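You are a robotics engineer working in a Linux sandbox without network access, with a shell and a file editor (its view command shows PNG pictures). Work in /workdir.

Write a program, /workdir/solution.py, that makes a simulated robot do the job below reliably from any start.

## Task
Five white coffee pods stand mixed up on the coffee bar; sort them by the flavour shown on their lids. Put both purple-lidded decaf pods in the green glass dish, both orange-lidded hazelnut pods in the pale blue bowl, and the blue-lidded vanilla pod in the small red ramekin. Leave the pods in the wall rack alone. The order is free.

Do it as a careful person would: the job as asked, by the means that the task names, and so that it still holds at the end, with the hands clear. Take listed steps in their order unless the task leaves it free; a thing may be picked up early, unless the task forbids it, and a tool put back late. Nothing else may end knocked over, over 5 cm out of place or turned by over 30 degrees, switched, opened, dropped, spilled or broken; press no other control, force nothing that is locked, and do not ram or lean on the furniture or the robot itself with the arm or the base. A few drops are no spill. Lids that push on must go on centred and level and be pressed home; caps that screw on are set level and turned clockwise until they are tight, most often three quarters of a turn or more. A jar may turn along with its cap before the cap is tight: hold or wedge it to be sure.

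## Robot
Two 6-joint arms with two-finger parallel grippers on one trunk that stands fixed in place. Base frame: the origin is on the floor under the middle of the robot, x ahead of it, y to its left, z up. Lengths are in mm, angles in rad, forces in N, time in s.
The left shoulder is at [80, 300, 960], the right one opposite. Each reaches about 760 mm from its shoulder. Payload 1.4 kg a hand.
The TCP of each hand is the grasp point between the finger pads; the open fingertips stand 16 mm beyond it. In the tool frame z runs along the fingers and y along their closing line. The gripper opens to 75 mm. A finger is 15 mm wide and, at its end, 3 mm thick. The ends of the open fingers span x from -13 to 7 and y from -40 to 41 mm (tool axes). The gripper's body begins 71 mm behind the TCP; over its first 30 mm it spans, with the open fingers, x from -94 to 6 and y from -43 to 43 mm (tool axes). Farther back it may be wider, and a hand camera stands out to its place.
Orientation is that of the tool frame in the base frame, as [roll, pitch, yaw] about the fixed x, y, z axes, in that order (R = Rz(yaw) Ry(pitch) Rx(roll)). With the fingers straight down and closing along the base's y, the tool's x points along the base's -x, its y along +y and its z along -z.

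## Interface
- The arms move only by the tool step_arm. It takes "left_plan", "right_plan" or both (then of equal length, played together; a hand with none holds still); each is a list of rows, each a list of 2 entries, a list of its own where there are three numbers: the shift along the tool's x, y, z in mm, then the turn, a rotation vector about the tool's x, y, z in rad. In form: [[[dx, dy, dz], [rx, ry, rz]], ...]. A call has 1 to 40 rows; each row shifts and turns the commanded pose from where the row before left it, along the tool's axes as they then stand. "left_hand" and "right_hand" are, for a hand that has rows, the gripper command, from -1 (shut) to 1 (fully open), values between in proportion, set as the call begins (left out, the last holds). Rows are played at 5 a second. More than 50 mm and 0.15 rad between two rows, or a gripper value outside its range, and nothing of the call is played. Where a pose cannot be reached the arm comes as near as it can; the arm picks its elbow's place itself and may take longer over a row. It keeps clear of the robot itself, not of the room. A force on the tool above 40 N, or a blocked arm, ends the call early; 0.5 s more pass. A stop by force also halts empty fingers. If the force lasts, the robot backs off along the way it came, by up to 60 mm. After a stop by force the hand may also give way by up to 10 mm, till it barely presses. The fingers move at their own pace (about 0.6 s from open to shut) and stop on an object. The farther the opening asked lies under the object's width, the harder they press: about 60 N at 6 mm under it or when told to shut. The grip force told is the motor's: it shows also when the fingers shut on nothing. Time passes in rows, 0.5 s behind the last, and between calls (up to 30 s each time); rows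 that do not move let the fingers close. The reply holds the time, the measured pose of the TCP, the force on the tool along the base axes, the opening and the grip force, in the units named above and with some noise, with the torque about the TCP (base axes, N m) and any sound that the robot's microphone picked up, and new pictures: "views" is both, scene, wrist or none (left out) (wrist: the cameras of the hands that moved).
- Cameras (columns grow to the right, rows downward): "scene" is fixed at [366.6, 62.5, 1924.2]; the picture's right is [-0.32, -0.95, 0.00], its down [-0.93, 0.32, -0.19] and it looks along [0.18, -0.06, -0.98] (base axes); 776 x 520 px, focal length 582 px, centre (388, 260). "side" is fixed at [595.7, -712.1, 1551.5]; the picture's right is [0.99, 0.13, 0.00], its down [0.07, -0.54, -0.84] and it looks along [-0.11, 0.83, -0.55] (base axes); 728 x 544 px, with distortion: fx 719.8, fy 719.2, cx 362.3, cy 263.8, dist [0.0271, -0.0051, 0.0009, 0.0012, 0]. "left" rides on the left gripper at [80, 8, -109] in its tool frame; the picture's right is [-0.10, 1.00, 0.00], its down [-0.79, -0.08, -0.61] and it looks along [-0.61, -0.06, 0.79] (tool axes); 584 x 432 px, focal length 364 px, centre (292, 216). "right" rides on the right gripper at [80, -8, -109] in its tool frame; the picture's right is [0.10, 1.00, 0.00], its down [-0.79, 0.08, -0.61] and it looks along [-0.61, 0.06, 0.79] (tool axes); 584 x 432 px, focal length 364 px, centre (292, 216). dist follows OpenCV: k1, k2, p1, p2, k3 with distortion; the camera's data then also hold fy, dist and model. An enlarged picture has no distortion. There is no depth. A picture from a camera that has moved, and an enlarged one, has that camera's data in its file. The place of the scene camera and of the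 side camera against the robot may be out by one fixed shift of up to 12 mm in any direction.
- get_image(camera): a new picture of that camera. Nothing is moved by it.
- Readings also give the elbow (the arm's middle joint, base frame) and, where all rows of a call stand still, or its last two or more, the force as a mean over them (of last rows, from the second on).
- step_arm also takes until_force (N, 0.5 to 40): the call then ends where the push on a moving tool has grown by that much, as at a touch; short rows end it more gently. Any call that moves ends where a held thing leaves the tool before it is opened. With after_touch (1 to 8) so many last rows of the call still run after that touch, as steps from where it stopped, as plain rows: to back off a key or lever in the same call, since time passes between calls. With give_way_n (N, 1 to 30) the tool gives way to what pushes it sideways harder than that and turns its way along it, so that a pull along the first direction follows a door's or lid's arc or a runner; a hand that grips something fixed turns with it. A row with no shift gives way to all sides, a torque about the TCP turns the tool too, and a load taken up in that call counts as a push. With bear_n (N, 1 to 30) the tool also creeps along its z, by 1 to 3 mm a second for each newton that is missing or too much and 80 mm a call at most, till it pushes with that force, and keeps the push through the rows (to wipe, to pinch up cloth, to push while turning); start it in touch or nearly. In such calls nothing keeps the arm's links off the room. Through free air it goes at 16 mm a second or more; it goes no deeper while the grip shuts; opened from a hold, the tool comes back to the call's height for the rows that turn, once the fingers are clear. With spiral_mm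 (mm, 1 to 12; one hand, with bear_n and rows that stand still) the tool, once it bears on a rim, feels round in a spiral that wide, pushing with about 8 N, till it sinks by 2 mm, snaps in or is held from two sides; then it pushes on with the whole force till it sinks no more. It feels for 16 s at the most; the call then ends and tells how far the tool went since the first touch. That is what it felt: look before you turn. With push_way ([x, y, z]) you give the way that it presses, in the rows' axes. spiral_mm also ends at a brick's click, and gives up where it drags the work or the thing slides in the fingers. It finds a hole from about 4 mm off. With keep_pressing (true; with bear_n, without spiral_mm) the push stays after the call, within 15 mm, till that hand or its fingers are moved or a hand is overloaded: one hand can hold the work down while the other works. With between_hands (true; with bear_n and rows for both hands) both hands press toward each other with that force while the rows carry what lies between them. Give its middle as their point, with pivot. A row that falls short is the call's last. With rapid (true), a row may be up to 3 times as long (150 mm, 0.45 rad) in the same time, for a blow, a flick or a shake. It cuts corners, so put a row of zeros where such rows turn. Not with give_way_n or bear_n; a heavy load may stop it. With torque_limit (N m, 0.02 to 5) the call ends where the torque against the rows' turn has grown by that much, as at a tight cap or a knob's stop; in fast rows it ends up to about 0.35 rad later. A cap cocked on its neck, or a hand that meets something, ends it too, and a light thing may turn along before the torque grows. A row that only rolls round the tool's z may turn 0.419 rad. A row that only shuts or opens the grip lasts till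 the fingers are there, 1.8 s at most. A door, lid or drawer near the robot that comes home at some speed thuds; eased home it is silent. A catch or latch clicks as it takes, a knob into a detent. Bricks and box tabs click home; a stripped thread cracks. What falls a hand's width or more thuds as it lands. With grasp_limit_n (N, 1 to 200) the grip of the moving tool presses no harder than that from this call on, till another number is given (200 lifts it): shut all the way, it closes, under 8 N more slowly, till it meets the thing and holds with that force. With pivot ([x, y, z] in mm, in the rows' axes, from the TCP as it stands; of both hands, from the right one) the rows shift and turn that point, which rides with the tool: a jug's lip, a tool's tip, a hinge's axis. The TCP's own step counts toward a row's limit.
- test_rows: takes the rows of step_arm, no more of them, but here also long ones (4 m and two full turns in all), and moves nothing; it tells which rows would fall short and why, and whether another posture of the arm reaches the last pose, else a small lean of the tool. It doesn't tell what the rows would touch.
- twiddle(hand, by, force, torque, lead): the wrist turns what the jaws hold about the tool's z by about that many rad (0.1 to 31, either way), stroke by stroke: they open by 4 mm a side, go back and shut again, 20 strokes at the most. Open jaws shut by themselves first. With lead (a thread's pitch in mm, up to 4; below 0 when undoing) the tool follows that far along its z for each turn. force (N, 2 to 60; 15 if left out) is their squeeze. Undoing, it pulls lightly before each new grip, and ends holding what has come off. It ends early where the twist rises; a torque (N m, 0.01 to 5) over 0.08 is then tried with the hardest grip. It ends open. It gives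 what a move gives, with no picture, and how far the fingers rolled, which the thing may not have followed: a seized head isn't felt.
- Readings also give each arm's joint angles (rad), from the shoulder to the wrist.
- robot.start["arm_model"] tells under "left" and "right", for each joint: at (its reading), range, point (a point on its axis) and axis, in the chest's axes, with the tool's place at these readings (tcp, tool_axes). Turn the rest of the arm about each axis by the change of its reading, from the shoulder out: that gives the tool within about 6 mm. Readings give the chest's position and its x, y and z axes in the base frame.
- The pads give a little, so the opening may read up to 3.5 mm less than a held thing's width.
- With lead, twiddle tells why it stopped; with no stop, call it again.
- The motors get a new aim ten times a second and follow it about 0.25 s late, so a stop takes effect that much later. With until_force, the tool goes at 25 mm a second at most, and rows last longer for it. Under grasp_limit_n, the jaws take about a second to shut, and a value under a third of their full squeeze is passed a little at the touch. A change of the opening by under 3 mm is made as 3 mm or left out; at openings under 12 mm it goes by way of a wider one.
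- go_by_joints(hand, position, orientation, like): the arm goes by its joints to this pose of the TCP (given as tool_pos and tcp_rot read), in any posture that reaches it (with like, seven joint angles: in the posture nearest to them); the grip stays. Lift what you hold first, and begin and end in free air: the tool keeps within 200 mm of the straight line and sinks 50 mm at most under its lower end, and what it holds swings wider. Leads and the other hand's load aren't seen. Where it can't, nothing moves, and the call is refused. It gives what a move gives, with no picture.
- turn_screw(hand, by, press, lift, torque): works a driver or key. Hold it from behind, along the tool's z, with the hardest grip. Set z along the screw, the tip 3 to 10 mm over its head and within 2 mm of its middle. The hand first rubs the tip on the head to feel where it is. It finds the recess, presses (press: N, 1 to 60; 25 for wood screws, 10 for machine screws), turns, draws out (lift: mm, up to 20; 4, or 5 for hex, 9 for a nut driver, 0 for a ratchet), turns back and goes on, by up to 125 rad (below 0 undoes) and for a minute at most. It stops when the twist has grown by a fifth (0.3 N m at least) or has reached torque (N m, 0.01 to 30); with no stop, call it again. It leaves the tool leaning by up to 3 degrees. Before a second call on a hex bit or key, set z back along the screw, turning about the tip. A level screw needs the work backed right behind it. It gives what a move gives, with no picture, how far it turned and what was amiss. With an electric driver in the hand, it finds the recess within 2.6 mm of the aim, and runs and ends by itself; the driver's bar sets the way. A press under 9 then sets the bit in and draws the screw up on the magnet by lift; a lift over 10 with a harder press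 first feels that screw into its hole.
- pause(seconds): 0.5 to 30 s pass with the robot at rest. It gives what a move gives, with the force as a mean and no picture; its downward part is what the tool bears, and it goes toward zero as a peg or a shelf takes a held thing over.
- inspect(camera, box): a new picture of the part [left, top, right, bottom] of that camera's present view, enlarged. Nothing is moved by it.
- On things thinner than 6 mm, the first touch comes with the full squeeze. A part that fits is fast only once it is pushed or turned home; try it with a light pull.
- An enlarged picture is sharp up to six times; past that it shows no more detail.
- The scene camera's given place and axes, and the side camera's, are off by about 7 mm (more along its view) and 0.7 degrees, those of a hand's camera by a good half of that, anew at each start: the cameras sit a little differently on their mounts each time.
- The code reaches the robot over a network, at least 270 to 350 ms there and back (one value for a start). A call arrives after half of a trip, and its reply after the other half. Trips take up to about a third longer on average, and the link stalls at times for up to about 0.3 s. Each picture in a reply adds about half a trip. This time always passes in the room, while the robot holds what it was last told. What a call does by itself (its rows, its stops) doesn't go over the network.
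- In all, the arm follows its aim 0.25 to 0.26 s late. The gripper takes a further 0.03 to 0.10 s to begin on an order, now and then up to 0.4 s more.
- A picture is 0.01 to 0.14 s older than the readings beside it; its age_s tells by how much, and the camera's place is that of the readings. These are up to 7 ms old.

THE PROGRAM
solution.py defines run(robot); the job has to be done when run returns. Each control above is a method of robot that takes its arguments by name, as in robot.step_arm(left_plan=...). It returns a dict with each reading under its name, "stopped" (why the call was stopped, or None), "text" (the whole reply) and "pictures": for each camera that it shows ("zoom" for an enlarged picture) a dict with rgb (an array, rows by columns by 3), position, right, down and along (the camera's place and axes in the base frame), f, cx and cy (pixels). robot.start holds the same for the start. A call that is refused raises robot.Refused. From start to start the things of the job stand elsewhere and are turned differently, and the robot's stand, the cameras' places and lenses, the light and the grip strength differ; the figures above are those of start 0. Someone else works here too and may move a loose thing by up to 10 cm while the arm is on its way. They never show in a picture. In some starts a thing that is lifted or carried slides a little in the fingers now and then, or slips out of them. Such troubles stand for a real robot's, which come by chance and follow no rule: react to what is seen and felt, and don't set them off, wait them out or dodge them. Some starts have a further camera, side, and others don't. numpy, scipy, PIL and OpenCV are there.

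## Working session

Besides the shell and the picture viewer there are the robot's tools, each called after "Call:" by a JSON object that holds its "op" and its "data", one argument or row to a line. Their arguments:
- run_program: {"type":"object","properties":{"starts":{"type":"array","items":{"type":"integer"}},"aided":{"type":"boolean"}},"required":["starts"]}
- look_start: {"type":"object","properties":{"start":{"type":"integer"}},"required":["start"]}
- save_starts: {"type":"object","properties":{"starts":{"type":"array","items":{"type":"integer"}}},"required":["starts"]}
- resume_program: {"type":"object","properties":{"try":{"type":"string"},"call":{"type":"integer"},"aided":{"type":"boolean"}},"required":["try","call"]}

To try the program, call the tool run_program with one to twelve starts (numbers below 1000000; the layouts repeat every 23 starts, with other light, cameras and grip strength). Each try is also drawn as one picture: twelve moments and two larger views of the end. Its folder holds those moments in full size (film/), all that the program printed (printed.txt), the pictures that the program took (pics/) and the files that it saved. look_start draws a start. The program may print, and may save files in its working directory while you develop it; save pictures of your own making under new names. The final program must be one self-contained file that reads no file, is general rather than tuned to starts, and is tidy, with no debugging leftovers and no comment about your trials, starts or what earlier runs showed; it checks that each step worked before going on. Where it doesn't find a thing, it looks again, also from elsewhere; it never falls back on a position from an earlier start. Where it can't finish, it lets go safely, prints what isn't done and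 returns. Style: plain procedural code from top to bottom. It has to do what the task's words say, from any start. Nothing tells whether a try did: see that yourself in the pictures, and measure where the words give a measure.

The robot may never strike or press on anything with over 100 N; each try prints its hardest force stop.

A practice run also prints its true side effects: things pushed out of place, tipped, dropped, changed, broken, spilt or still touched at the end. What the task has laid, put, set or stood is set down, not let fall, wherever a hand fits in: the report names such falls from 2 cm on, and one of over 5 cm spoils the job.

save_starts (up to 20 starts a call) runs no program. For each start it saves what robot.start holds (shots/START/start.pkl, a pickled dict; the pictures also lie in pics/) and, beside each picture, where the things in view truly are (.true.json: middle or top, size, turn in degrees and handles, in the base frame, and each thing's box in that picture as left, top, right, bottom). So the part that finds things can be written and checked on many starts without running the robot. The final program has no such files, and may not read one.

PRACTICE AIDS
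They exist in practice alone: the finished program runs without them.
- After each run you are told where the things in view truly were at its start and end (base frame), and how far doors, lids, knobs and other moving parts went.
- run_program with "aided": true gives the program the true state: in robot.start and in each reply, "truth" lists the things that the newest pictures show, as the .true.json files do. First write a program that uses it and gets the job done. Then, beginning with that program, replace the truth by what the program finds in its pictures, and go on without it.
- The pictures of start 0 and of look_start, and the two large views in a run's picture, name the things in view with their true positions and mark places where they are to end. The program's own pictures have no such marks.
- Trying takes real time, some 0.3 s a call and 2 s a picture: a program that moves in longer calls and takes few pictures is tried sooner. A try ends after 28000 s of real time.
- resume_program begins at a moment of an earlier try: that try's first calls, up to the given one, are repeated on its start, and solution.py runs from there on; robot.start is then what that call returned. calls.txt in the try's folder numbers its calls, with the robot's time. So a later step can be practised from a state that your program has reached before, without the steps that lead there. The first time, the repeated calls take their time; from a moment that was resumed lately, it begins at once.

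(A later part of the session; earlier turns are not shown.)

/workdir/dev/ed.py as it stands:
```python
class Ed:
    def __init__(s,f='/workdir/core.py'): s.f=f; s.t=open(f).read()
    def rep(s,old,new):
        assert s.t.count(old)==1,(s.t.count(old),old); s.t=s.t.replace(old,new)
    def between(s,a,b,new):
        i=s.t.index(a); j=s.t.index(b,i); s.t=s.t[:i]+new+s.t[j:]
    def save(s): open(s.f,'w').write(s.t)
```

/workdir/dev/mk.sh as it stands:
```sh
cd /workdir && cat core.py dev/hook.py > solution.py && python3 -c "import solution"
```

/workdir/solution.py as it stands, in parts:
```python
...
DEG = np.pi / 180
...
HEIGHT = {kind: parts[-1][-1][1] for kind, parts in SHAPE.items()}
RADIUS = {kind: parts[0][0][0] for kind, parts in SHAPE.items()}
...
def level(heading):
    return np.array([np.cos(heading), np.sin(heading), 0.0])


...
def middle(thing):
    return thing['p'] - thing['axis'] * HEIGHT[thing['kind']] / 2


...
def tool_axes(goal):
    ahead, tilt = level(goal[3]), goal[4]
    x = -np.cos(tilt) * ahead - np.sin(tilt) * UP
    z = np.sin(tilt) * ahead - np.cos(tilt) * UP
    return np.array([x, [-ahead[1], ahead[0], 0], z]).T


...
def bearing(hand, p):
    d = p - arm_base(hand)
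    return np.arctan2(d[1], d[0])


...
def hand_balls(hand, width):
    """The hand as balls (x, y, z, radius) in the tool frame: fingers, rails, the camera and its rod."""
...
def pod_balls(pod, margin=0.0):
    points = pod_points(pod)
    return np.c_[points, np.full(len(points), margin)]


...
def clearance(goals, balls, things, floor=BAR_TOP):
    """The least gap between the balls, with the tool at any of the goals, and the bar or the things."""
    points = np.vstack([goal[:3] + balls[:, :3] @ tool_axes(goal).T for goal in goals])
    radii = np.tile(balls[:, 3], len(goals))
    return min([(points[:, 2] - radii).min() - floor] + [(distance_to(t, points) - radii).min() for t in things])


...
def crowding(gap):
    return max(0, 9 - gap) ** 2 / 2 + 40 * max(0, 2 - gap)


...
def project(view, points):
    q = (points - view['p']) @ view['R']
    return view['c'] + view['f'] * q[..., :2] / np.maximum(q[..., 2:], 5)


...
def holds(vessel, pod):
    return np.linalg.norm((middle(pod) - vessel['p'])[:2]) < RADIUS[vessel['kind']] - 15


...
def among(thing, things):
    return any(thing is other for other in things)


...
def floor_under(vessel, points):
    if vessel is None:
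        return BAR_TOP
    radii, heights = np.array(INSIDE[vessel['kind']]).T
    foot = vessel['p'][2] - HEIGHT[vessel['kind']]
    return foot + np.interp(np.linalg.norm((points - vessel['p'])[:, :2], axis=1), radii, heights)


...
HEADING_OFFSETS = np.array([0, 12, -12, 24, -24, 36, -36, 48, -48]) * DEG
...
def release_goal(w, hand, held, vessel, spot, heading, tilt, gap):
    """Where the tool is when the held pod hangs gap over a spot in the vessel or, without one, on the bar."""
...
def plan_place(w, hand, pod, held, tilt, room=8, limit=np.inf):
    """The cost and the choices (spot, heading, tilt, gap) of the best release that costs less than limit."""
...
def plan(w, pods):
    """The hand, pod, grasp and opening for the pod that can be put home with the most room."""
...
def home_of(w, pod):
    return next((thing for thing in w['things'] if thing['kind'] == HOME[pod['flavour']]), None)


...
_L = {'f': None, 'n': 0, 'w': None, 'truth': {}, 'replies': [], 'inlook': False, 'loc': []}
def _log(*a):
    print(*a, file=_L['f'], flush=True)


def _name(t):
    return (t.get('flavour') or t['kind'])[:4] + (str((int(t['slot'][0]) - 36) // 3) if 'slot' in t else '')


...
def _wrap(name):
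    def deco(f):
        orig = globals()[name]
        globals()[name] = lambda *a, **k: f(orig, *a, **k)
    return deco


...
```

```bash
cd /workdir && cat > /tmp/t.py <<'EOF'
import pickle,numpy as np
L=pickle.load(open('runs/004_start2/log.pkl','rb'))
print(type(L),len(L),type(L[0]))
for i,e in enumerate(L):
    r=e[-1] if isinstance(e,(tuple,list)) else e
    T=r.get('truth')
    if T is None: continue
    T=T if isinstance(T,list) else T['things']
    d=[t['centre'] for t in T if t['name']=='candy dish']
    print(i,r['t'],d,r.get('right_tool_pos'),r.get('right_force'),r.get('stopped'))
EOF
python3 /tmp/t.py | cut -c1-170 | head -40; cat dev/drop.py
```

```text
<class 'list'> 37 <class 'dict'>
0 0.0 [[610.0, -165.0, 958.0]] [306.3, -301.0, 884.4] [0.1, -0.7, 0.7] None
1 1.7 [[610.0, -165.0, 958.0]] [293.2, -301.7, 980.6] [-1.4, 1.2, -2.6] None
2 3.8 [[610.0, -165.0, 958.0]] [379.3, -301.8, 1077.6] [-4.8, -0.8, -5.0] None
3 5.9 [[610.0, -165.0, 958.0]] [300.8, -399.8, 1151.2] [1.6, 3.2, 1.5] None


# ---- recovery experiment: the first time each pod is carried it is let go on the way
_rng = np.random.default_rng(int(_tm.time() * 1000) % 100000)


@_wrap('lower')
def _(orig, w, hand, vessel, choice):
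    pod = w['held']['pod']
    if pod.get('tested'):
        return orig(w, hand, vessel, choice)
    pod['tested'] = True
    a = here(w, hand)
    b = release_goal(w, hand, w['held'], vessel, *choice)
    frac, roll = _rng.choice([0.15, 0.25, 0.35, 0.95]), _rng.choice([-1.1, -0.6, 0, 0.6, 1.1])
    goal = a + frac * (b - a)
    goal[2] = a[2]
    carry(w, hand, goal, vessel['p'][2] + 14 if frac > 0.5 else 985)
    _log('DROP', frac, roll)
    send(w, hand, [[[0, 0, 0], [0, 0, roll / 8]]] * 8)
    send(w, hand, still(4), width=75)
    send(w, hand, [[[0, 0, 0], [0, 0, -roll / 8]]] * 8)
    send(w, hand, still(4), width=0)
    return FalseTraceback (most recent call last):
  File "/tmp/t.py", line 10, in <module>
    print(i,r['t'],d,r.get('right_tool_pos'),r.get('right_force'),r.get('stopped'))
            ~^^^^^
KeyError: 't'
```

```bash
cd /workdir && sed -i "s/print(i,r\['t'\]/print(i,r.get('t')/" /tmp/t.py && python3 /tmp/t.py | cut -c1-170 | head -40
```

```text
<class 'list'> 37 <class 'dict'>
0 0.0 [[610.0, -165.0, 958.0]] [306.3, -301.0, 884.4] [0.1, -0.7, 0.7] None
1 1.7 [[610.0, -165.0, 958.0]] [293.2, -301.7, 980.6] [-1.4, 1.2, -2.6] None
2 3.8 [[610.0, -165.0, 958.0]] [379.3, -301.8, 1077.6] [-4.8, -0.8, -5.0] None
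3 5.9 [[610.0, -165.0, 958.0]] [300.8, -399.8, 1151.2] [1.6, 3.2, 1.5] None
4 None [[610.0, -165.0, 958.0]] None None None
5 9.6 [[610.0, -165.0, 958.0]] [300.7, -400.0, 1151.1] [0.9, 1.6, 2.9] None
6 11.5 [[610.0, -165.0, 958.0]] [300.7, -400.0, 1151.1] [1.2, 1.4, 1.0] None
7 13.3 [[610.0, -165.0, 958.0]] [300.7, -400.0, 1151.1] [1.8, 0.5, 1.8] None
8 15.1 [[610.0, -165.0, 958.0]] [300.7, -400.1, 1151.0] [1.3, 0.9, 1.3] None
9 16.8 [[610.0, -165.0, 958.0]] [300.6, -400.1, 1151.0] [0.4, 0.4, 1.8] None
10 18.2 [[610.0, -165.0, 958.0]] [300.7, -400.1, 1151.0] [1.1, 0.5, 0.2] None
11 19.9 [[610.0, -165.0, 958.0]] [300.6, -400.1, 1151.0] [1.6, -0.1, 0.8] None
12 21.9 [[610.0, -165.0, 958.0]] [300.6, -400.2, 1150.9] [1.6, 0.8, 1.2] None
13 24.0 [[610.0, -165.0, 958.0]] [300.6, -400.2, 1150.9] [0.6, 0.6, 0.1] None
14 26.0 [[610.0, -165.0, 958.0]] [300.6, -400.2, 1150.9] [1.2, 1.1, 0.3] None
15 28.5 [[610.0, -165.0, 958.0]] [300.6, -400.3, 1150.9] [0.5, 0.2, 0.5] None
16 30.2 [[610.0, -165.0, 958.0]] [300.6, -400.2, 1150.9] [0.4, 0.1, 0.5] None
17 32.7 [[610.0, -165.0, 958.0]] [300.6, -400.2, 1150.8] [1.3, 0.6, 0.8] None
18 35.2 [[610.0, -165.0, 958.0]] [300.5, -400.3, 1150.8] [1.5, 0.5, 0.9] None
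19 37.0 [[610.0, -165.0, 958.0]] [300.6, -400.0, 1150.9] [0.5, 1.8, -0.1] None
20 40.2 [[610.0, -165.0, 958.0]] [300.7, -399.9, 1150.9] [0.0, 0.6, 1.2] None
21 42.9 [[610.0, -165.0, 958.0]] [399.3, -253.6, 1100.1] [-6.6, -1.9, -7.0] None
22 44.7 [[610.0, -165.0, 958.0]] [396.1, -152.7, 1098.1] [-4.4, -3.6, -5.3] None
23 46.6 [[610.0, -165.0, 958.0]] [399.4, -148.3, 1088.0] [3.3, 2.0, 3.0] None
24 48.4 [[610.0, -165.0, 958.0]] [429.2, -100.8, 1067.6] [5.2, 1.2, 3.9] None
25 50.1 [[610.0, -165.0, 958.0]] [410.3, -62.3, 1039.0] [5.4, 2.4, 3.7] None
26 51.5 [[610.0, -165.0, 958.0]] [400.8, -99.4, 1019.1] [3.3, 3.0, 2.6] None
27 53.2 [[610.0, -165.0, 958.0]] [418.4, -148.5, 998.5] [4.7, 1.0, 3.0] None
28 55.2 [[610.0, -165.0, 958.0]] [388.7, -50.1, 1010.2] [-2.2, -3.6, -2.0] None
29 57.3 [[610.0, -165.0, 958.0]] [447.5, -100.9, 1060.6] [-7.3, -3.6, -6.2] None
30 59.3 [[610.0, -165.0, 958.0]] [468.2, -198.5, 1073.2] [-5.9, 0.6, -4.6] None
31 61.9 [[610.0, -165.0, 958.0]] [505.0, -53.0, 1060.2] [-8.0, -6.0, -5.6] None
32 63.5 [[610.0, -165.0, 958.0]] [547.1, -101.5, 1066.8] [-3.8, -0.7, -2.6] None
33 65.9 [[613.0, -135.0, 958.0]] [431.6, -199.1, 1086.6] [-4.8, 0.4, -5.9] None
34 68.3 [[613.0, -135.0, 958.0]] [431.1, -200.7, 1087.8] [4.0, 0.9, 2.8] None
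35 70.2 [[613.0, -135.0, 958.0]] [403.2, -151.5, 1095.9] [1.9, -0.3, 1.0] None
36 73.4 [[613.0, -135.0, 958.0]] [299.4, -398.7, 1150.3] [2.2, 0.3, 5.0] None
```

```bash
cd /workdir && cat > /tmp/e2.py <<'EOF'
import sys; sys.path.insert(0,'/workdir/dev')
from ed import Ed
e=Ed()
e.between('def plan_place(', 'def plan(w, pods)', '''def plan_place(w, hand, pod, held, tilt, room=8, limit=np.inf):
    """The cost and the choices (spot, heading, tilt, gap) of the best release that costs less than limit."""
    vessel = home_of(w, pod)
    others = [thing for thing in w['things'] if thing is not pod]
    bystanders = [thing for thing in others if thing is not vessel]
    balls, load = hand_balls(hand, 2 * RADIUS['pod'] + 8), pod_balls(held, -4)
    at_rest = floor_under(vessel, vessel['p'][None])[0] + HEIGHT['pod'] / 2
    options = [(cost + (offset / (20 * DEG)) ** 2 + gap ** 2 / 10 + steeper / (6 * DEG), spot, offset, gap, steeper)
               for cost, spot in spots_in(w, hand, pod, vessel, room) for offset in HEADING_OFFSETS
               for gap in (1, 5, 10, 15, 20, 27, 36) for steeper in (0, 8 * DEG)]
    best = (limit, None)
    for cost, spot, offset, gap, steeper in sorted(options, key=lambda option: option[0]):
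        if cost >= best[0]:
            break
        heading = bearing(hand, vessel['p'] + spot) + offset
        goal = release_goal(w, hand, held, vessel, spot, heading, tilt - steeper, gap)
        if goal is None or (steeper and goal[4] >= tilt):
            continue
        fall = goal[2] + tool_axes(goal)[2] @ middle(held) - at_rest
        cost += (max(0, goal[4] - tilt) / (9 * DEG)) ** 2 + (max(0, fall - 13) / 3) ** 2
        if cost + crowding(clearance([goal], balls, others)) >= best[0]:
            continue
        path = [release_goal(w, hand, held, vessel, spot, heading, goal[4], gap + rise) for rise in (14, 28, 42)]
        path = [goal] + [point for point in path if point is not None]
        cost += crowding(clearance(path, balls, others)) + crowding(clearance(path, load, bystanders))
        if cost < best[0]:
            best = (cost, (spot, heading, tilt - steeper, gap))
    return best


''')
e.rep("""    spots = [r * level(ahead + a * DEG) for r in range(16, int(RADIUS[vessel['kind']]) - 28, 6) for a in range(0, 360, 15)]
""","""    radii = np.arange(16, RADIUS[vessel['kind']] - 28.5, 6)
    spots = [radius * level(ahead + a * DEG) for radius in radii for a in range(0, 360, 15)]
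""")
e.save()
EOF
python3 /tmp/e2.py && cat > dev/shove.py <<'EOF'


# ---- experiment: as if a thing had been moved on the arm's way (the belief is displaced, the first picture painted)
_rng = np.random.default_rng(int(_tm.time() * 1000) % 100000)


def _displace(w, thing):
    group = [thing] + [t for t in w['things'] if t['kind'] == 'pod' and thing['kind'] != 'pod' and holds(thing, t)]
    for _ in range(200):
        d = level(_rng.uniform(0, 6.3)) * _rng.choice([12, 20, 30, 50, 75, 100])
        p = thing['p'] + d
        if not (min(t['p'][0] for t in w['job']) - 15 < p[0] < max(t['p'][0] for t in w['job']) + 5):
            continue
        if all(np.linalg.norm((p - t['p'])[:2]) > RADIUS[thing['kind']] + RADIUS[t['kind']] + 12 for t in w['things'] if not among(t, group)):
            break
    else:
        return None
    first = w['first scene']
    for t in group:
        u = project(first, t['p'])
        cv2.circle(first['lab'], (int(u[0]), int(u[1])), 20, (20, 5, 5), -1)
        t['p'] = t['p'] + d
        w['x'][t['slot']] = t['p']
    _log('SHOVE', _name(thing), d)
    print('SHOVE', _name(thing), int(np.linalg.norm(d)), 'at', _L['n'], end='; ')
    return d


@_wrap('next_step')
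def _(orig, w):
    step = orig(w)
    if step and not step[1].get('shoved'):
        step[1]['shoved'] = True
        what = _rng.choice(['pod', 'vessel', 'none'], p=[0.45, 0.4, 0.15])
        if what != 'none':
            _displace(w, step[1] if what == 'pod' else home_of(w, step[1]))
            return plan(w, [step[1]]) or orig(w)
    return step
EOF
sh dev/mk.sh && cat dev/shove.py >> solution.py && python3 -c "import solution"
```

```text
(no output)
```

Call:
{"op": "run_program", "data": {
  "starts": [1,20,3,4],
  "aided": true
}}

```text
start 1: the program ran to its end; ended at 283 s after 100 calls; force stops 0; side effects: none; picture: runs/015_start1/film.png
truly, at the start (base frame, mm): coffee pod middle [614.0, 2.0, 947.0], turned -105.0 degrees; candy dish middle [660.0, -215.0, 958.0], turned -90.0 degrees; coffee pod middle [531.0, -244.0, 947.0], turned 158.0 degrees; coffee pod middle [545.0, 99.0, 947.0], turned -137.0 degrees; cereal bowl middle [723.0, 177.0, 950.0], turned 9.0 degrees; coffee pod middle [578.0, 296.0, 947.0], turned -164.0 degrees; coffee pod middle [524.0, -23.0, 947.0], turned 117.0 degrees; ramekin middle [714.0, -26.0, 948.0], turned -28.0 degrees; creamer cup middle [653.0, -369.0, 945.0], turned -90.0 degrees; creamer cup middle [659.0, -409.0, 945.0], turned -50.0 degrees; creamer cup middle [664.0, -447.0, 945.0], turned -10.0 degrees; sachet basket middle [690.0, -400.0, 1040.0], turned -82.0 degrees; sweetener pack middle [692.0, -400.0, 998.0], turned -82.0 degrees; sweetener pack middle [709.0, -400.0, 1002.0], turned -82.0 degrees; sweetener pack middle [725.0, -400.0, 1006.0], turned -82.0 degrees; tall mug middle [614.0, -570.0, 1024.0], turned -94.0 degrees
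truly, at the end (base frame, mm): coffee pod middle [638.0, -217.0, 955.0], turned -119.0 degrees; candy dish middle [660.0, -215.0, 958.0], turned -90.0 degrees; coffee pod middle [681.0, -214.0, 954.0], turned 132.0 degrees; coffee pod middle [697.0, 181.0, 960.0], turned -150.0 degrees; cereal bowl middle [723.0, 177.0, 950.0], turned 9.0 degrees; coffee pod middle [747.0, 173.0, 960.0], turned -149.0 degrees; coffee pod middle [721.0, -19.0, 952.0], turned 109.0 degrees; ramekin middle [714.0, -26.0, 948.0], turned -28.0 degrees; brew key middle [554.0, -553.0, 1159.0], slid to -0.0 (shut 0.0, open 2.0); tall mug middle [614.0, -570.0, 1024.0], turned -94.0 degrees; cup size dial middle [561.0, -683.0, 955.0], turned to 0.0 degrees (shut 0.0, open 120.0); creamer cup middle [653.0, -369.0, 945.0], turned -90.0 degrees; brewer lid middle [618.0, -590.0, 1228.0], turned to -0.0 degrees (shut 0.0, open 88.0); creamer cup middle [659.0, -409.0, 945.0], turned -50.0 degrees; creamer cup middle [664.0, -447.0, 945.0], turned -10.0 degrees; sweetener pack middle [692.0, -400.0, 998.0], turned -82.0 degrees
truly, parts that move: brewer lid turns from 0 (shut) to 88 (open) degrees: -0 at the start, -0 to -0 on the way, -0 at the end; brew key slides from 0 (shut) to 2 (open) mm: -0 at the start, -0 to -0 on the way, -0 at the end; cup size dial turns from 0 (shut) to 120 (open) degrees: 0 at the start, 0 to 0 on the way, 0 at the end
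SHOVE purp4 11 at 10; pick failed at call 11
SHOVE purp3 30 at 13; pick failed at call 14
SHOVE bowl1 50 at 16; pick failed at call 17
SHOVE bowl1 30 at 19; pick failed at call 20
SHOVE rame0 20 at 36; lower failed at call 44
All five pods are sorted.

start 20: the program ran to its end; ended at 291 s after 103 calls; force stops 0; side effects: none; picture: runs/015_start20/film.png
truly, at the start (base frame, mm): coffee pod middle [490.0, -16.0, 947.0], turned -176.0 degrees; candy dish middle [531.0, -150.0, 958.0], turned -89.0 degrees; coffee pod middle [572.0, -25.0, 947.0], turned -22.0 degrees; coffee pod middle [473.0, 185.0, 947.0], turned -45.0 degrees; cereal bowl middle [687.0, 227.0, 950.0], turned 111.0 degrees; coffee pod middle [552.0, 415.0, 947.0], turned -180.0 degrees; coffee pod middle [500.0, 80.0, 947.0], turned -126.0 degrees; ramekin middle [672.0, -7.0, 948.0], turned -2.0 degrees; creamer cup middle [609.0, -359.0, 945.0], turned -50.0 degrees; creamer cup middle [614.0, -397.0, 945.0], turned -10.0 degrees; sachet basket middle [640.0, -350.0, 1040.0], turned -82.0 degrees; sweetener pack middle [642.0, -350.0, 998.0], turned -82.0 degrees; tall mug middle [564.0, -520.0, 1024.0], turned -94.0 degrees; sweetener pack middle [659.0, -350.0, 1002.0], turned -82.0 degrees; sweetener pack middle [675.0, -350.0, 1006.0], turned -82.0 degrees; brew key middle [504.0, -503.0, 1159.0], slid to -0.0 (shut 0.0, open 2.0)
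truly, at the end (base frame, mm): coffee pod middle [553.0, -140.0, 954.0], turned 151.0 degrees; candy dish middle [531.0, -150.0, 958.0], turned -89.0 degrees; coffee pod middle [514.0, -159.0, 955.0], turned 7.0 degrees; coffee pod middle [662.0, 230.0, 960.0], turned -46.0 degrees; cereal bowl middle [687.0, 227.0, 950.0], turned 112.0 degrees; coffee pod middle [712.0, 223.0, 960.0], turned 158.0 degrees; coffee pod middle [676.0, -6.0, 952.0], turned -150.0 degrees; ramekin middle [672.0, -7.0, 948.0], turned -2.0 degrees; brew key middle [504.0, -503.0, 1159.0], slid to -0.0 (shut 0.0, open 2.0); tall mug middle [564.0, -520.0, 1024.0], turned -94.0 degrees; cup size dial middle [511.0, -633.0, 955.0], turned to 0.0 degrees (shut 0.0, open 120.0); brewer lid middle [568.0, -540.0, 1228.0], turned to -0.0 degrees (shut 0.0, open 88.0); creamer cup middle [609.0, -359.0, 945.0], turned -50.0 degrees; creamer cup middle [614.0, -397.0, 945.0], turned -10.0 degrees; sweetener pack middle [642.0, -350.0, 998.0], turned -82.0 degrees; sachet basket middle [640.0, -350.0, 1040.0], turned -82.0 degrees
truly, parts that move: brew key slides from 0 (shut) to 2 (open) mm: -0 at the start, -0 to -0 on the way, -0 at the end; cup size dial turns from 0 (shut) to 120 (open) degrees: 0 at the start, 0 to 0 on the way, 0 at the end; brewer lid turns from 0 (shut) to 88 (open) degrees: -0 at the start, -0 to -0 on the way, -0 at the end
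SHOVE purp3 30 at 10; pick failed at call 11
SHOVE oran6 50 at 13; pick failed at call 14
SHOVE purp4 12 at 31; pick failed at call 32
pick failed at call 36
SHOVE rame0 11 at 38; pick failed at call 39
All five pods are sorted.

start 3: the program ran to its end; ended at 374 s after 98 calls; force stops 0; side effects: none; picture: runs/015_start3/film.png
truly, at the start (base frame, mm): coffee pod middle [620.0, -180.0, 947.0], turned -90.0 degrees; candy dish middle [587.0, -294.0, 958.0], turned -2.0 degrees; coffee pod middle [519.0, -122.0, 947.0], turned 96.0 degrees; coffee pod middle [557.0, 64.0, 947.0], turned -19.0 degrees; cereal bowl middle [725.0, 33.0, 950.0], turned 1.0 degrees; coffee pod middle [559.0, 240.0, 947.0], turned 172.0 degrees; coffee pod middle [620.0, -95.0, 947.0], turned 93.0 degrees; ramekin middle [726.0, -232.0, 948.0], turned -175.0 degrees; creamer cup middle [653.0, -469.0, 945.0], turned -90.0 degrees; creamer cup middle [659.0, -509.0, 945.0], turned -50.0 degrees; sachet basket middle [690.0, -500.0, 1040.0], turned -82.0 degrees; creamer cup middle [664.0, -547.0, 945.0], turned -10.0 degrees; sweetener pack middle [692.0, -500.0, 998.0], turned -82.0 degrees; sweetener pack middle [709.0, -500.0, 1002.0], turned -82.0 degrees; sweetener pack middle [725.0, -500.0, 1006.0], turned -82.0 degrees; left coffee cupboard door middle [519.0, -290.0, 492.0], turned to 0.0 degrees (shut 0.0, open 105.0)
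truly, at the end (base frame, mm): coffee pod middle [566.0, -293.0, 955.0], turned -57.0 degrees; candy dish middle [587.0, -294.0, 958.0], turned -2.0 degrees; coffee pod middle [610.0, -293.0, 954.0], turned 78.0 degrees; coffee pod middle [748.0, 27.0, 960.0], turned 13.0 degrees; cereal bowl middle [725.0, 33.0, 950.0], turned 1.0 degrees; coffee pod middle [699.0, 41.0, 960.0], turned 123.0 degrees; coffee pod middle [718.0, -231.0, 952.0], turned 68.0 degrees; ramekin middle [726.0, -232.0, 948.0], turned -175.0 degrees; brew key middle [554.0, -653.0, 1159.0], slid to -0.0 (shut 0.0, open 2.0); creamer cup middle [653.0, -469.0, 945.0], turned -90.0 degrees; creamer cup middle [659.0, -509.0, 945.0], turned -50.0 degrees
truly, parts that move: left coffee cupboard door turns from 0 (shut) to 105 (open) degrees: 0 at the start, 0 to 0 on the way, 0 at the end; brew key slides from 0 (shut) to 2 (open) mm: -0 at the start, -0 to -0 on the way, -0 at the end
SHOVE rame0 12 at 25; pick failed at call 26
SHOVE dish2 20 at 43; pick failed at call 44
SHOVE bowl1 19 at 61; pick failed at call 62
SHOVE oran6 20 at 64; pick failed at call 65
All five pods are sorted.

start 4: the program ran to its end; ended at 250 s after 96 calls; force stops 0; side effects: none; picture: runs/015_start4/film.png
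truly, at the start (base frame, mm): coffee pod middle [516.0, -60.0, 947.0], turned -115.0 degrees; candy dish middle [607.0, -193.0, 958.0], turned -178.0 degrees; coffee pod middle [470.0, -150.0, 947.0], turned 99.0 degrees; coffee pod middle [527.0, 160.0, 947.0], turned -39.0 degrees; cereal bowl middle [674.0, 146.0, 950.0], turned -1.0 degrees; coffee pod middle [634.0, 295.0, 947.0], turned -1.0 degrees; coffee pod middle [508.0, 53.0, 947.0], turned 43.0 degrees; ramekin middle [669.0, -57.0, 948.0], turned 171.0 degrees; creamer cup middle [603.0, -369.0, 945.0], turned -90.0 degrees; creamer cup middle [609.0, -409.0, 945.0], turned -50.0 degrees; creamer cup middle [614.0, -447.0, 945.0], turned -10.0 degrees; sachet basket middle [640.0, -400.0, 1040.0], turned -82.0 degrees; sweetener pack middle [642.0, -400.0, 998.0], turned -82.0 degrees; sweetener pack middle [659.0, -400.0, 1002.0], turned -82.0 degrees; sweetener pack middle [675.0, -400.0, 1006.0], turned -82.0 degrees; tall mug middle [564.0, -570.0, 1024.0], turned -94.0 degrees
truly, at the end (base frame, mm): coffee pod middle [629.0, -187.0, 954.0], turned -127.0 degrees; candy dish middle [607.0, -193.0, 958.0], turned -178.0 degrees; coffee pod middle [585.0, -195.0, 955.0], turned 89.0 degrees; coffee pod middle [697.0, 137.0, 960.0], turned -39.0 degrees; cereal bowl middle [674.0, 146.0, 950.0], turned -1.0 degrees; coffee pod middle [650.0, 153.0, 960.0], turned -23.0 degrees; coffee pod middle [667.0, -56.0, 952.0], turned 25.0 degrees; ramekin middle [669.0, -57.0, 948.0], turned 171.0 degrees; brew key middle [504.0, -553.0, 1159.0], slid to -0.0 (shut 0.0, open 2.0); tall mug middle [564.0, -570.0, 1024.0], turned -94.0 degrees; creamer cup middle [603.0, -369.0, 945.0], turned -90.0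 degrees; creamer cup middle [609.0, -409.0, 945.0], turned -50.0 degrees; brewer lid middle [568.0, -590.0, 1228.0], turned to -0.0 degrees (shut 0.0, open 88.0); creamer cup middle [614.0, -447.0, 945.0], turned -10.0 degrees; sweetener pack middle [642.0, -400.0, 998.0], turned -82.0 degrees; sachet basket middle [640.0, -400.0, 1040.0], turned -82.0 degrees
truly, parts that move: brewer lid turns from 0 (shut) to 88 (open) degrees: -0 at the start, -0 to -0 on the way, -0 at the end; brew key slides from 0 (shut) to 2 (open) mm: -0 at the start, -0 to -0 on the way, -0 at the end
SHOVE purp3 12 at 10; pick failed at call 11
SHOVE dish2 12 at 13; SHOVE rame0 75 at 62; pick failed at call 63
All five pods are sorted.
```

```bash
cd /workdir && python3 dev/rep.py runs/015* | cut -c1-150; grep -h "^PLAN" runs/015_start3/log.txt | cut -c1-40
```

```text
runs/015_start1 ob ob 
   r purp4(7 42) 
   r purp4(6 42) MISFIT#11 LOOK#11 pick!#11 
   r purp3(40 48) 
   r purp3(41 42) MISFIT#14 LOOK#14 pick!#14 
   l oran6(-0 54) 
   l oran6(-0 48) LOOK#17 pick!#17 
   l oran5(-22 60) 
   l oran5(-22 54) LOOK#20 pick!#20 
   r purp4(31 48) c0.6/g1 rel tilt 47.6 lag -1.5 
   r blue7(31 54) 
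   r blue7(31 48) c4.5/g1 MISFIT#44 LOOK#44 lower!#44 S7#46 c6.8/g5 rel tilt 67.1 lag 5.9 
   l oran6(-24 60) c4.6/g1 rel tilt 67. lag -0.4 
   l oran5(1 48) c4.6/g1 rel tilt 53.9 lag 0.8 
   r purp3(16 48) c20.0/g1 rel tilt 39.9 lag -1.5 
   end 
   end
runs/015_start20 ob ob 
   r purp3(34 36) 
   r purp3(34 42) MISFIT#11 LOOK#11 pick!#11 
   l oran6(-15 48) 
   l oran6(-16 48) LOOK#14 pick!#14 
   l oran5(13 48) c1.0/g1 rel tilt 54.3 lag 5.2 
   l purp4(-32 54) 
   l purp4(-32 48) MISFIT#32 LOOK#32 pick!#32 
   r purp3(21 42) MISFIT#36 LOOK#36 pick!#36 
   l blue7(-26 48) 
   l blue7(-26 48) MISFIT#39 LOOK#39 pick!#39 
   l oran6(-15 42) c4.7/g1 rel tilt 42.5 lag 1.6 
   r purp3(57 30) c0.6/g1 rel tilt 29.5 lag -0.7 
   r blue7(41 54) c8.8/g1 rel tilt 59.2 lag 5.9 
   r purp4(-7 48) c14.6/g1 rel tilt 40. lag -2.5 
   end 
   end
runs/015_start3 ob ob 
   r purp3(21 42) c0.6/g1 rel tilt 42.3 lag -1.5 
   r blue7(19 42) 
   r blue7(19 42) MISFIT#26 LOOK#26 pick!#26 
   r blue7(44 48) c10.1/g5 rel tilt 54.7 lag 5.5 
   r purp4(-24 42) 
   r purp4(-12 48) MISFIT#44 LOOK#44 pick!#44 
   r purp4(-36 48) c12.8/g1 rel tilt 39.6 lag -5.1 
   l oran5(-7 54) 
   l oran5(-7 60) MISFIT#62 LOOK#62 pick!#62 
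   l oran6(-25 60) 
   l oran6(-24 60) MISFIT#65 LOOK#65 pick!#65 
   l oran6(-49 54) c30.0/g10 rel tilt 73.3 lag 6.3 
   l oran5(16 54) c5.8/g1 rel tilt 58.9 lag 7.5 
   end 
   end
runs/015_start4 ob ob 
   r purp3(20 42) 
   r purp3(20 42) MISFIT#11 LOOK#11 pick!#11 
   r purp4(27 42) 
   r purp4(27 42) c0.6/g1 rel tilt 42. lag -0.6 
   l oran5(-16 54) c0.8/g1 rel tilt 60.5 lag 5.3 
   l oran6(-0 48) c4.0/g1 rel tilt 48.1 lag -6. 
   r blue7(38 48) 
   l blue7(-28 48) LOOK#63 pick!#63 
   r blue7(38 48) c3.7/g1 rel tilt 54.5 lag 4.3 
   r purp3(-3 30) c23.1/g1 rel tilt 27.1 lag 3.5 
   end 
   end
PLAN 0.9s ('right', 'purp3', array([ 512
PLAN 7.6s ('right', 'blue7', array([614.
PLAN 0.4s ('right', 'blue7', array([614.
PLAN 14.3s ('right', 'blue7', array([ 61
PLAN 13.3s ('right', 'purp4', array([ 61
PLAN 0.5s ('right', 'purp4', array([ 615
PLAN 13.3s ('right', 'purp4', array([ 61
PLAN 12.8s ('left', 'oran5', array([552.
PLAN 8.2s ('left', 'oran5', array([552.9
PLAN 12.6s ('left', 'oran6', array([552.
PLAN 7.0s ('left', 'oran6', array([571.9
PLAN 15.7s ('left', 'oran6', array([553.
PLAN 3.0s ('left', 'oran5', array([553.6
PLAN 0.0s None
PLAN 0.0s None
```

```bash
cd /workdir && cat > dev/falls.py <<'EOF'
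import sys,re,numpy as np
rest={'purp':976.5,'oran':982,'blue':974}
for d in sys.argv[1:]:
    out=[]; last=prev=''
    for l in open(d+'/log.txt'):
        if l.startswith('  #'): prev,last=last,l
        if l.startswith('PLAN') and "'" in l: name=l.split("'")[3][:4]
        if l.startswith('   held'): hp=np.array(re.findall(r'\[(.*?)\]',l)[1].split(),float)
        if l.startswith('== lower True'):
            a,b=[np.array(x.split(),float) for x in re.findall(r'\[(.*?)\]',prev)[:2]]
            t=np.radians(b[1]); z=a[2]-np.sin(t)*hp[0]-np.cos(t)*hp[2]
            out.append('%s%3.0f'%(name[0],z-rest[name]))
    print(d,*out)
EOF
python3 dev/falls.py runs/014* runs/015*; grep "^plan_place" runs/015*/log.txt | awk '$3>9' | cut -c1-140
```

```text
runs/014_start46 p  5 o  7 o 12 p 15 b 10
runs/014_start47 p  2 o 11 o 10 p 26 b 13
runs/014_start48 o  1 p -1 o  6 b  9 p 16
runs/014_start49 p -0 b 16 p 16 o 18 o 11
runs/014_start62 p -0 o  5 o  9 p 15 b  5
runs/014_start63 p  0 o  7 o  9 b  4 p 16
runs/014_start64 p -2 o  7 o  7 b 11 p 23
runs/014_start66 p -1 o  5 o  7 b  8 p 15
runs/015_start1 p -2 b 12 o  5 o  6 p 17
runs/015_start20 o  6 o  6 p  0 b  7 p 18
runs/015_start3 p  1 b  9 p  8 o 17 o 13
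runs/015_start4 p -1 o  9 o  4 b  4 p 20
runs/015_start1/log.txt:plan_place cost 20.0 (array([-39.6,  -5.7,   0. ]), 'head 8 tilt 40 gap 1')
runs/015_start20/log.txt:plan_place cost 14.6 (array([-38. , -12.5,   0. ]), 'head 18 tilt 40 gap 1')
runs/015_start3/log.txt:plan_place cost 10.1 (array([-4. , -0.4, -0. ]), 'head 6 tilt 48 gap 5')
runs/015_start3/log.txt:plan_place cost 12.8 (array([-34. ,  -0.3,   0. ]), 'head 0 tilt 40 gap 1')
runs/015_start3/log.txt:plan_place cost 30.0 (array([10.6, -4.3,  0. ]), 'head -22 tilt 54 gap 10')
runs/015_start4/log.txt:plan_place cost 23.1 (array([-39.2,  -7.8,   0. ]), 'head 11 tilt 22 gap 1')
```

```bash
cd /workdir && cat > /tmp/e3.py <<'EOF'
import sys; sys.path.insert(0,'/workdir/dev')
from ed import Ed
e=Ed()
e.rep("def plan_place(w, hand, pod, held, tilt, room=8, limit=np.inf):","def plan_place(w, hand, pod, held, tilt, room=4, limit=np.inf):")
e.rep("for room, aside in ((8, 0), (12, 130), (16, 0), (20, 130)):","for room, aside in ((4, 0), (8, 130), (13, 0), (18, 130)):")
e.rep("""        cost += sum(12 * np.exp(-np.sum(((goal - tried) / [20, 20, 20, 0.3, 0.3]) ** 2)) for tried in pod['tried'])
""","""        repeats = sum(np.exp(-np.sum(((goal - tried) / [20, 20, 20, 0.3, 0.3]) ** 2)) for tried in pod['tried'])
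        cost += 3 * repeats ** 3
""")
e.rep("radii = np.arange(16, RADIUS[vessel['kind']] - 28.5, 6)","radii = np.arange(17, RADIUS[vessel['kind']] - 28, 5)")
e.save()
EOF
python3 /tmp/e3.py && sh dev/mk.sh && awk 'length>120 {print FILENAME": "FNR": "length}' core.py
```

```text
(no output)
```

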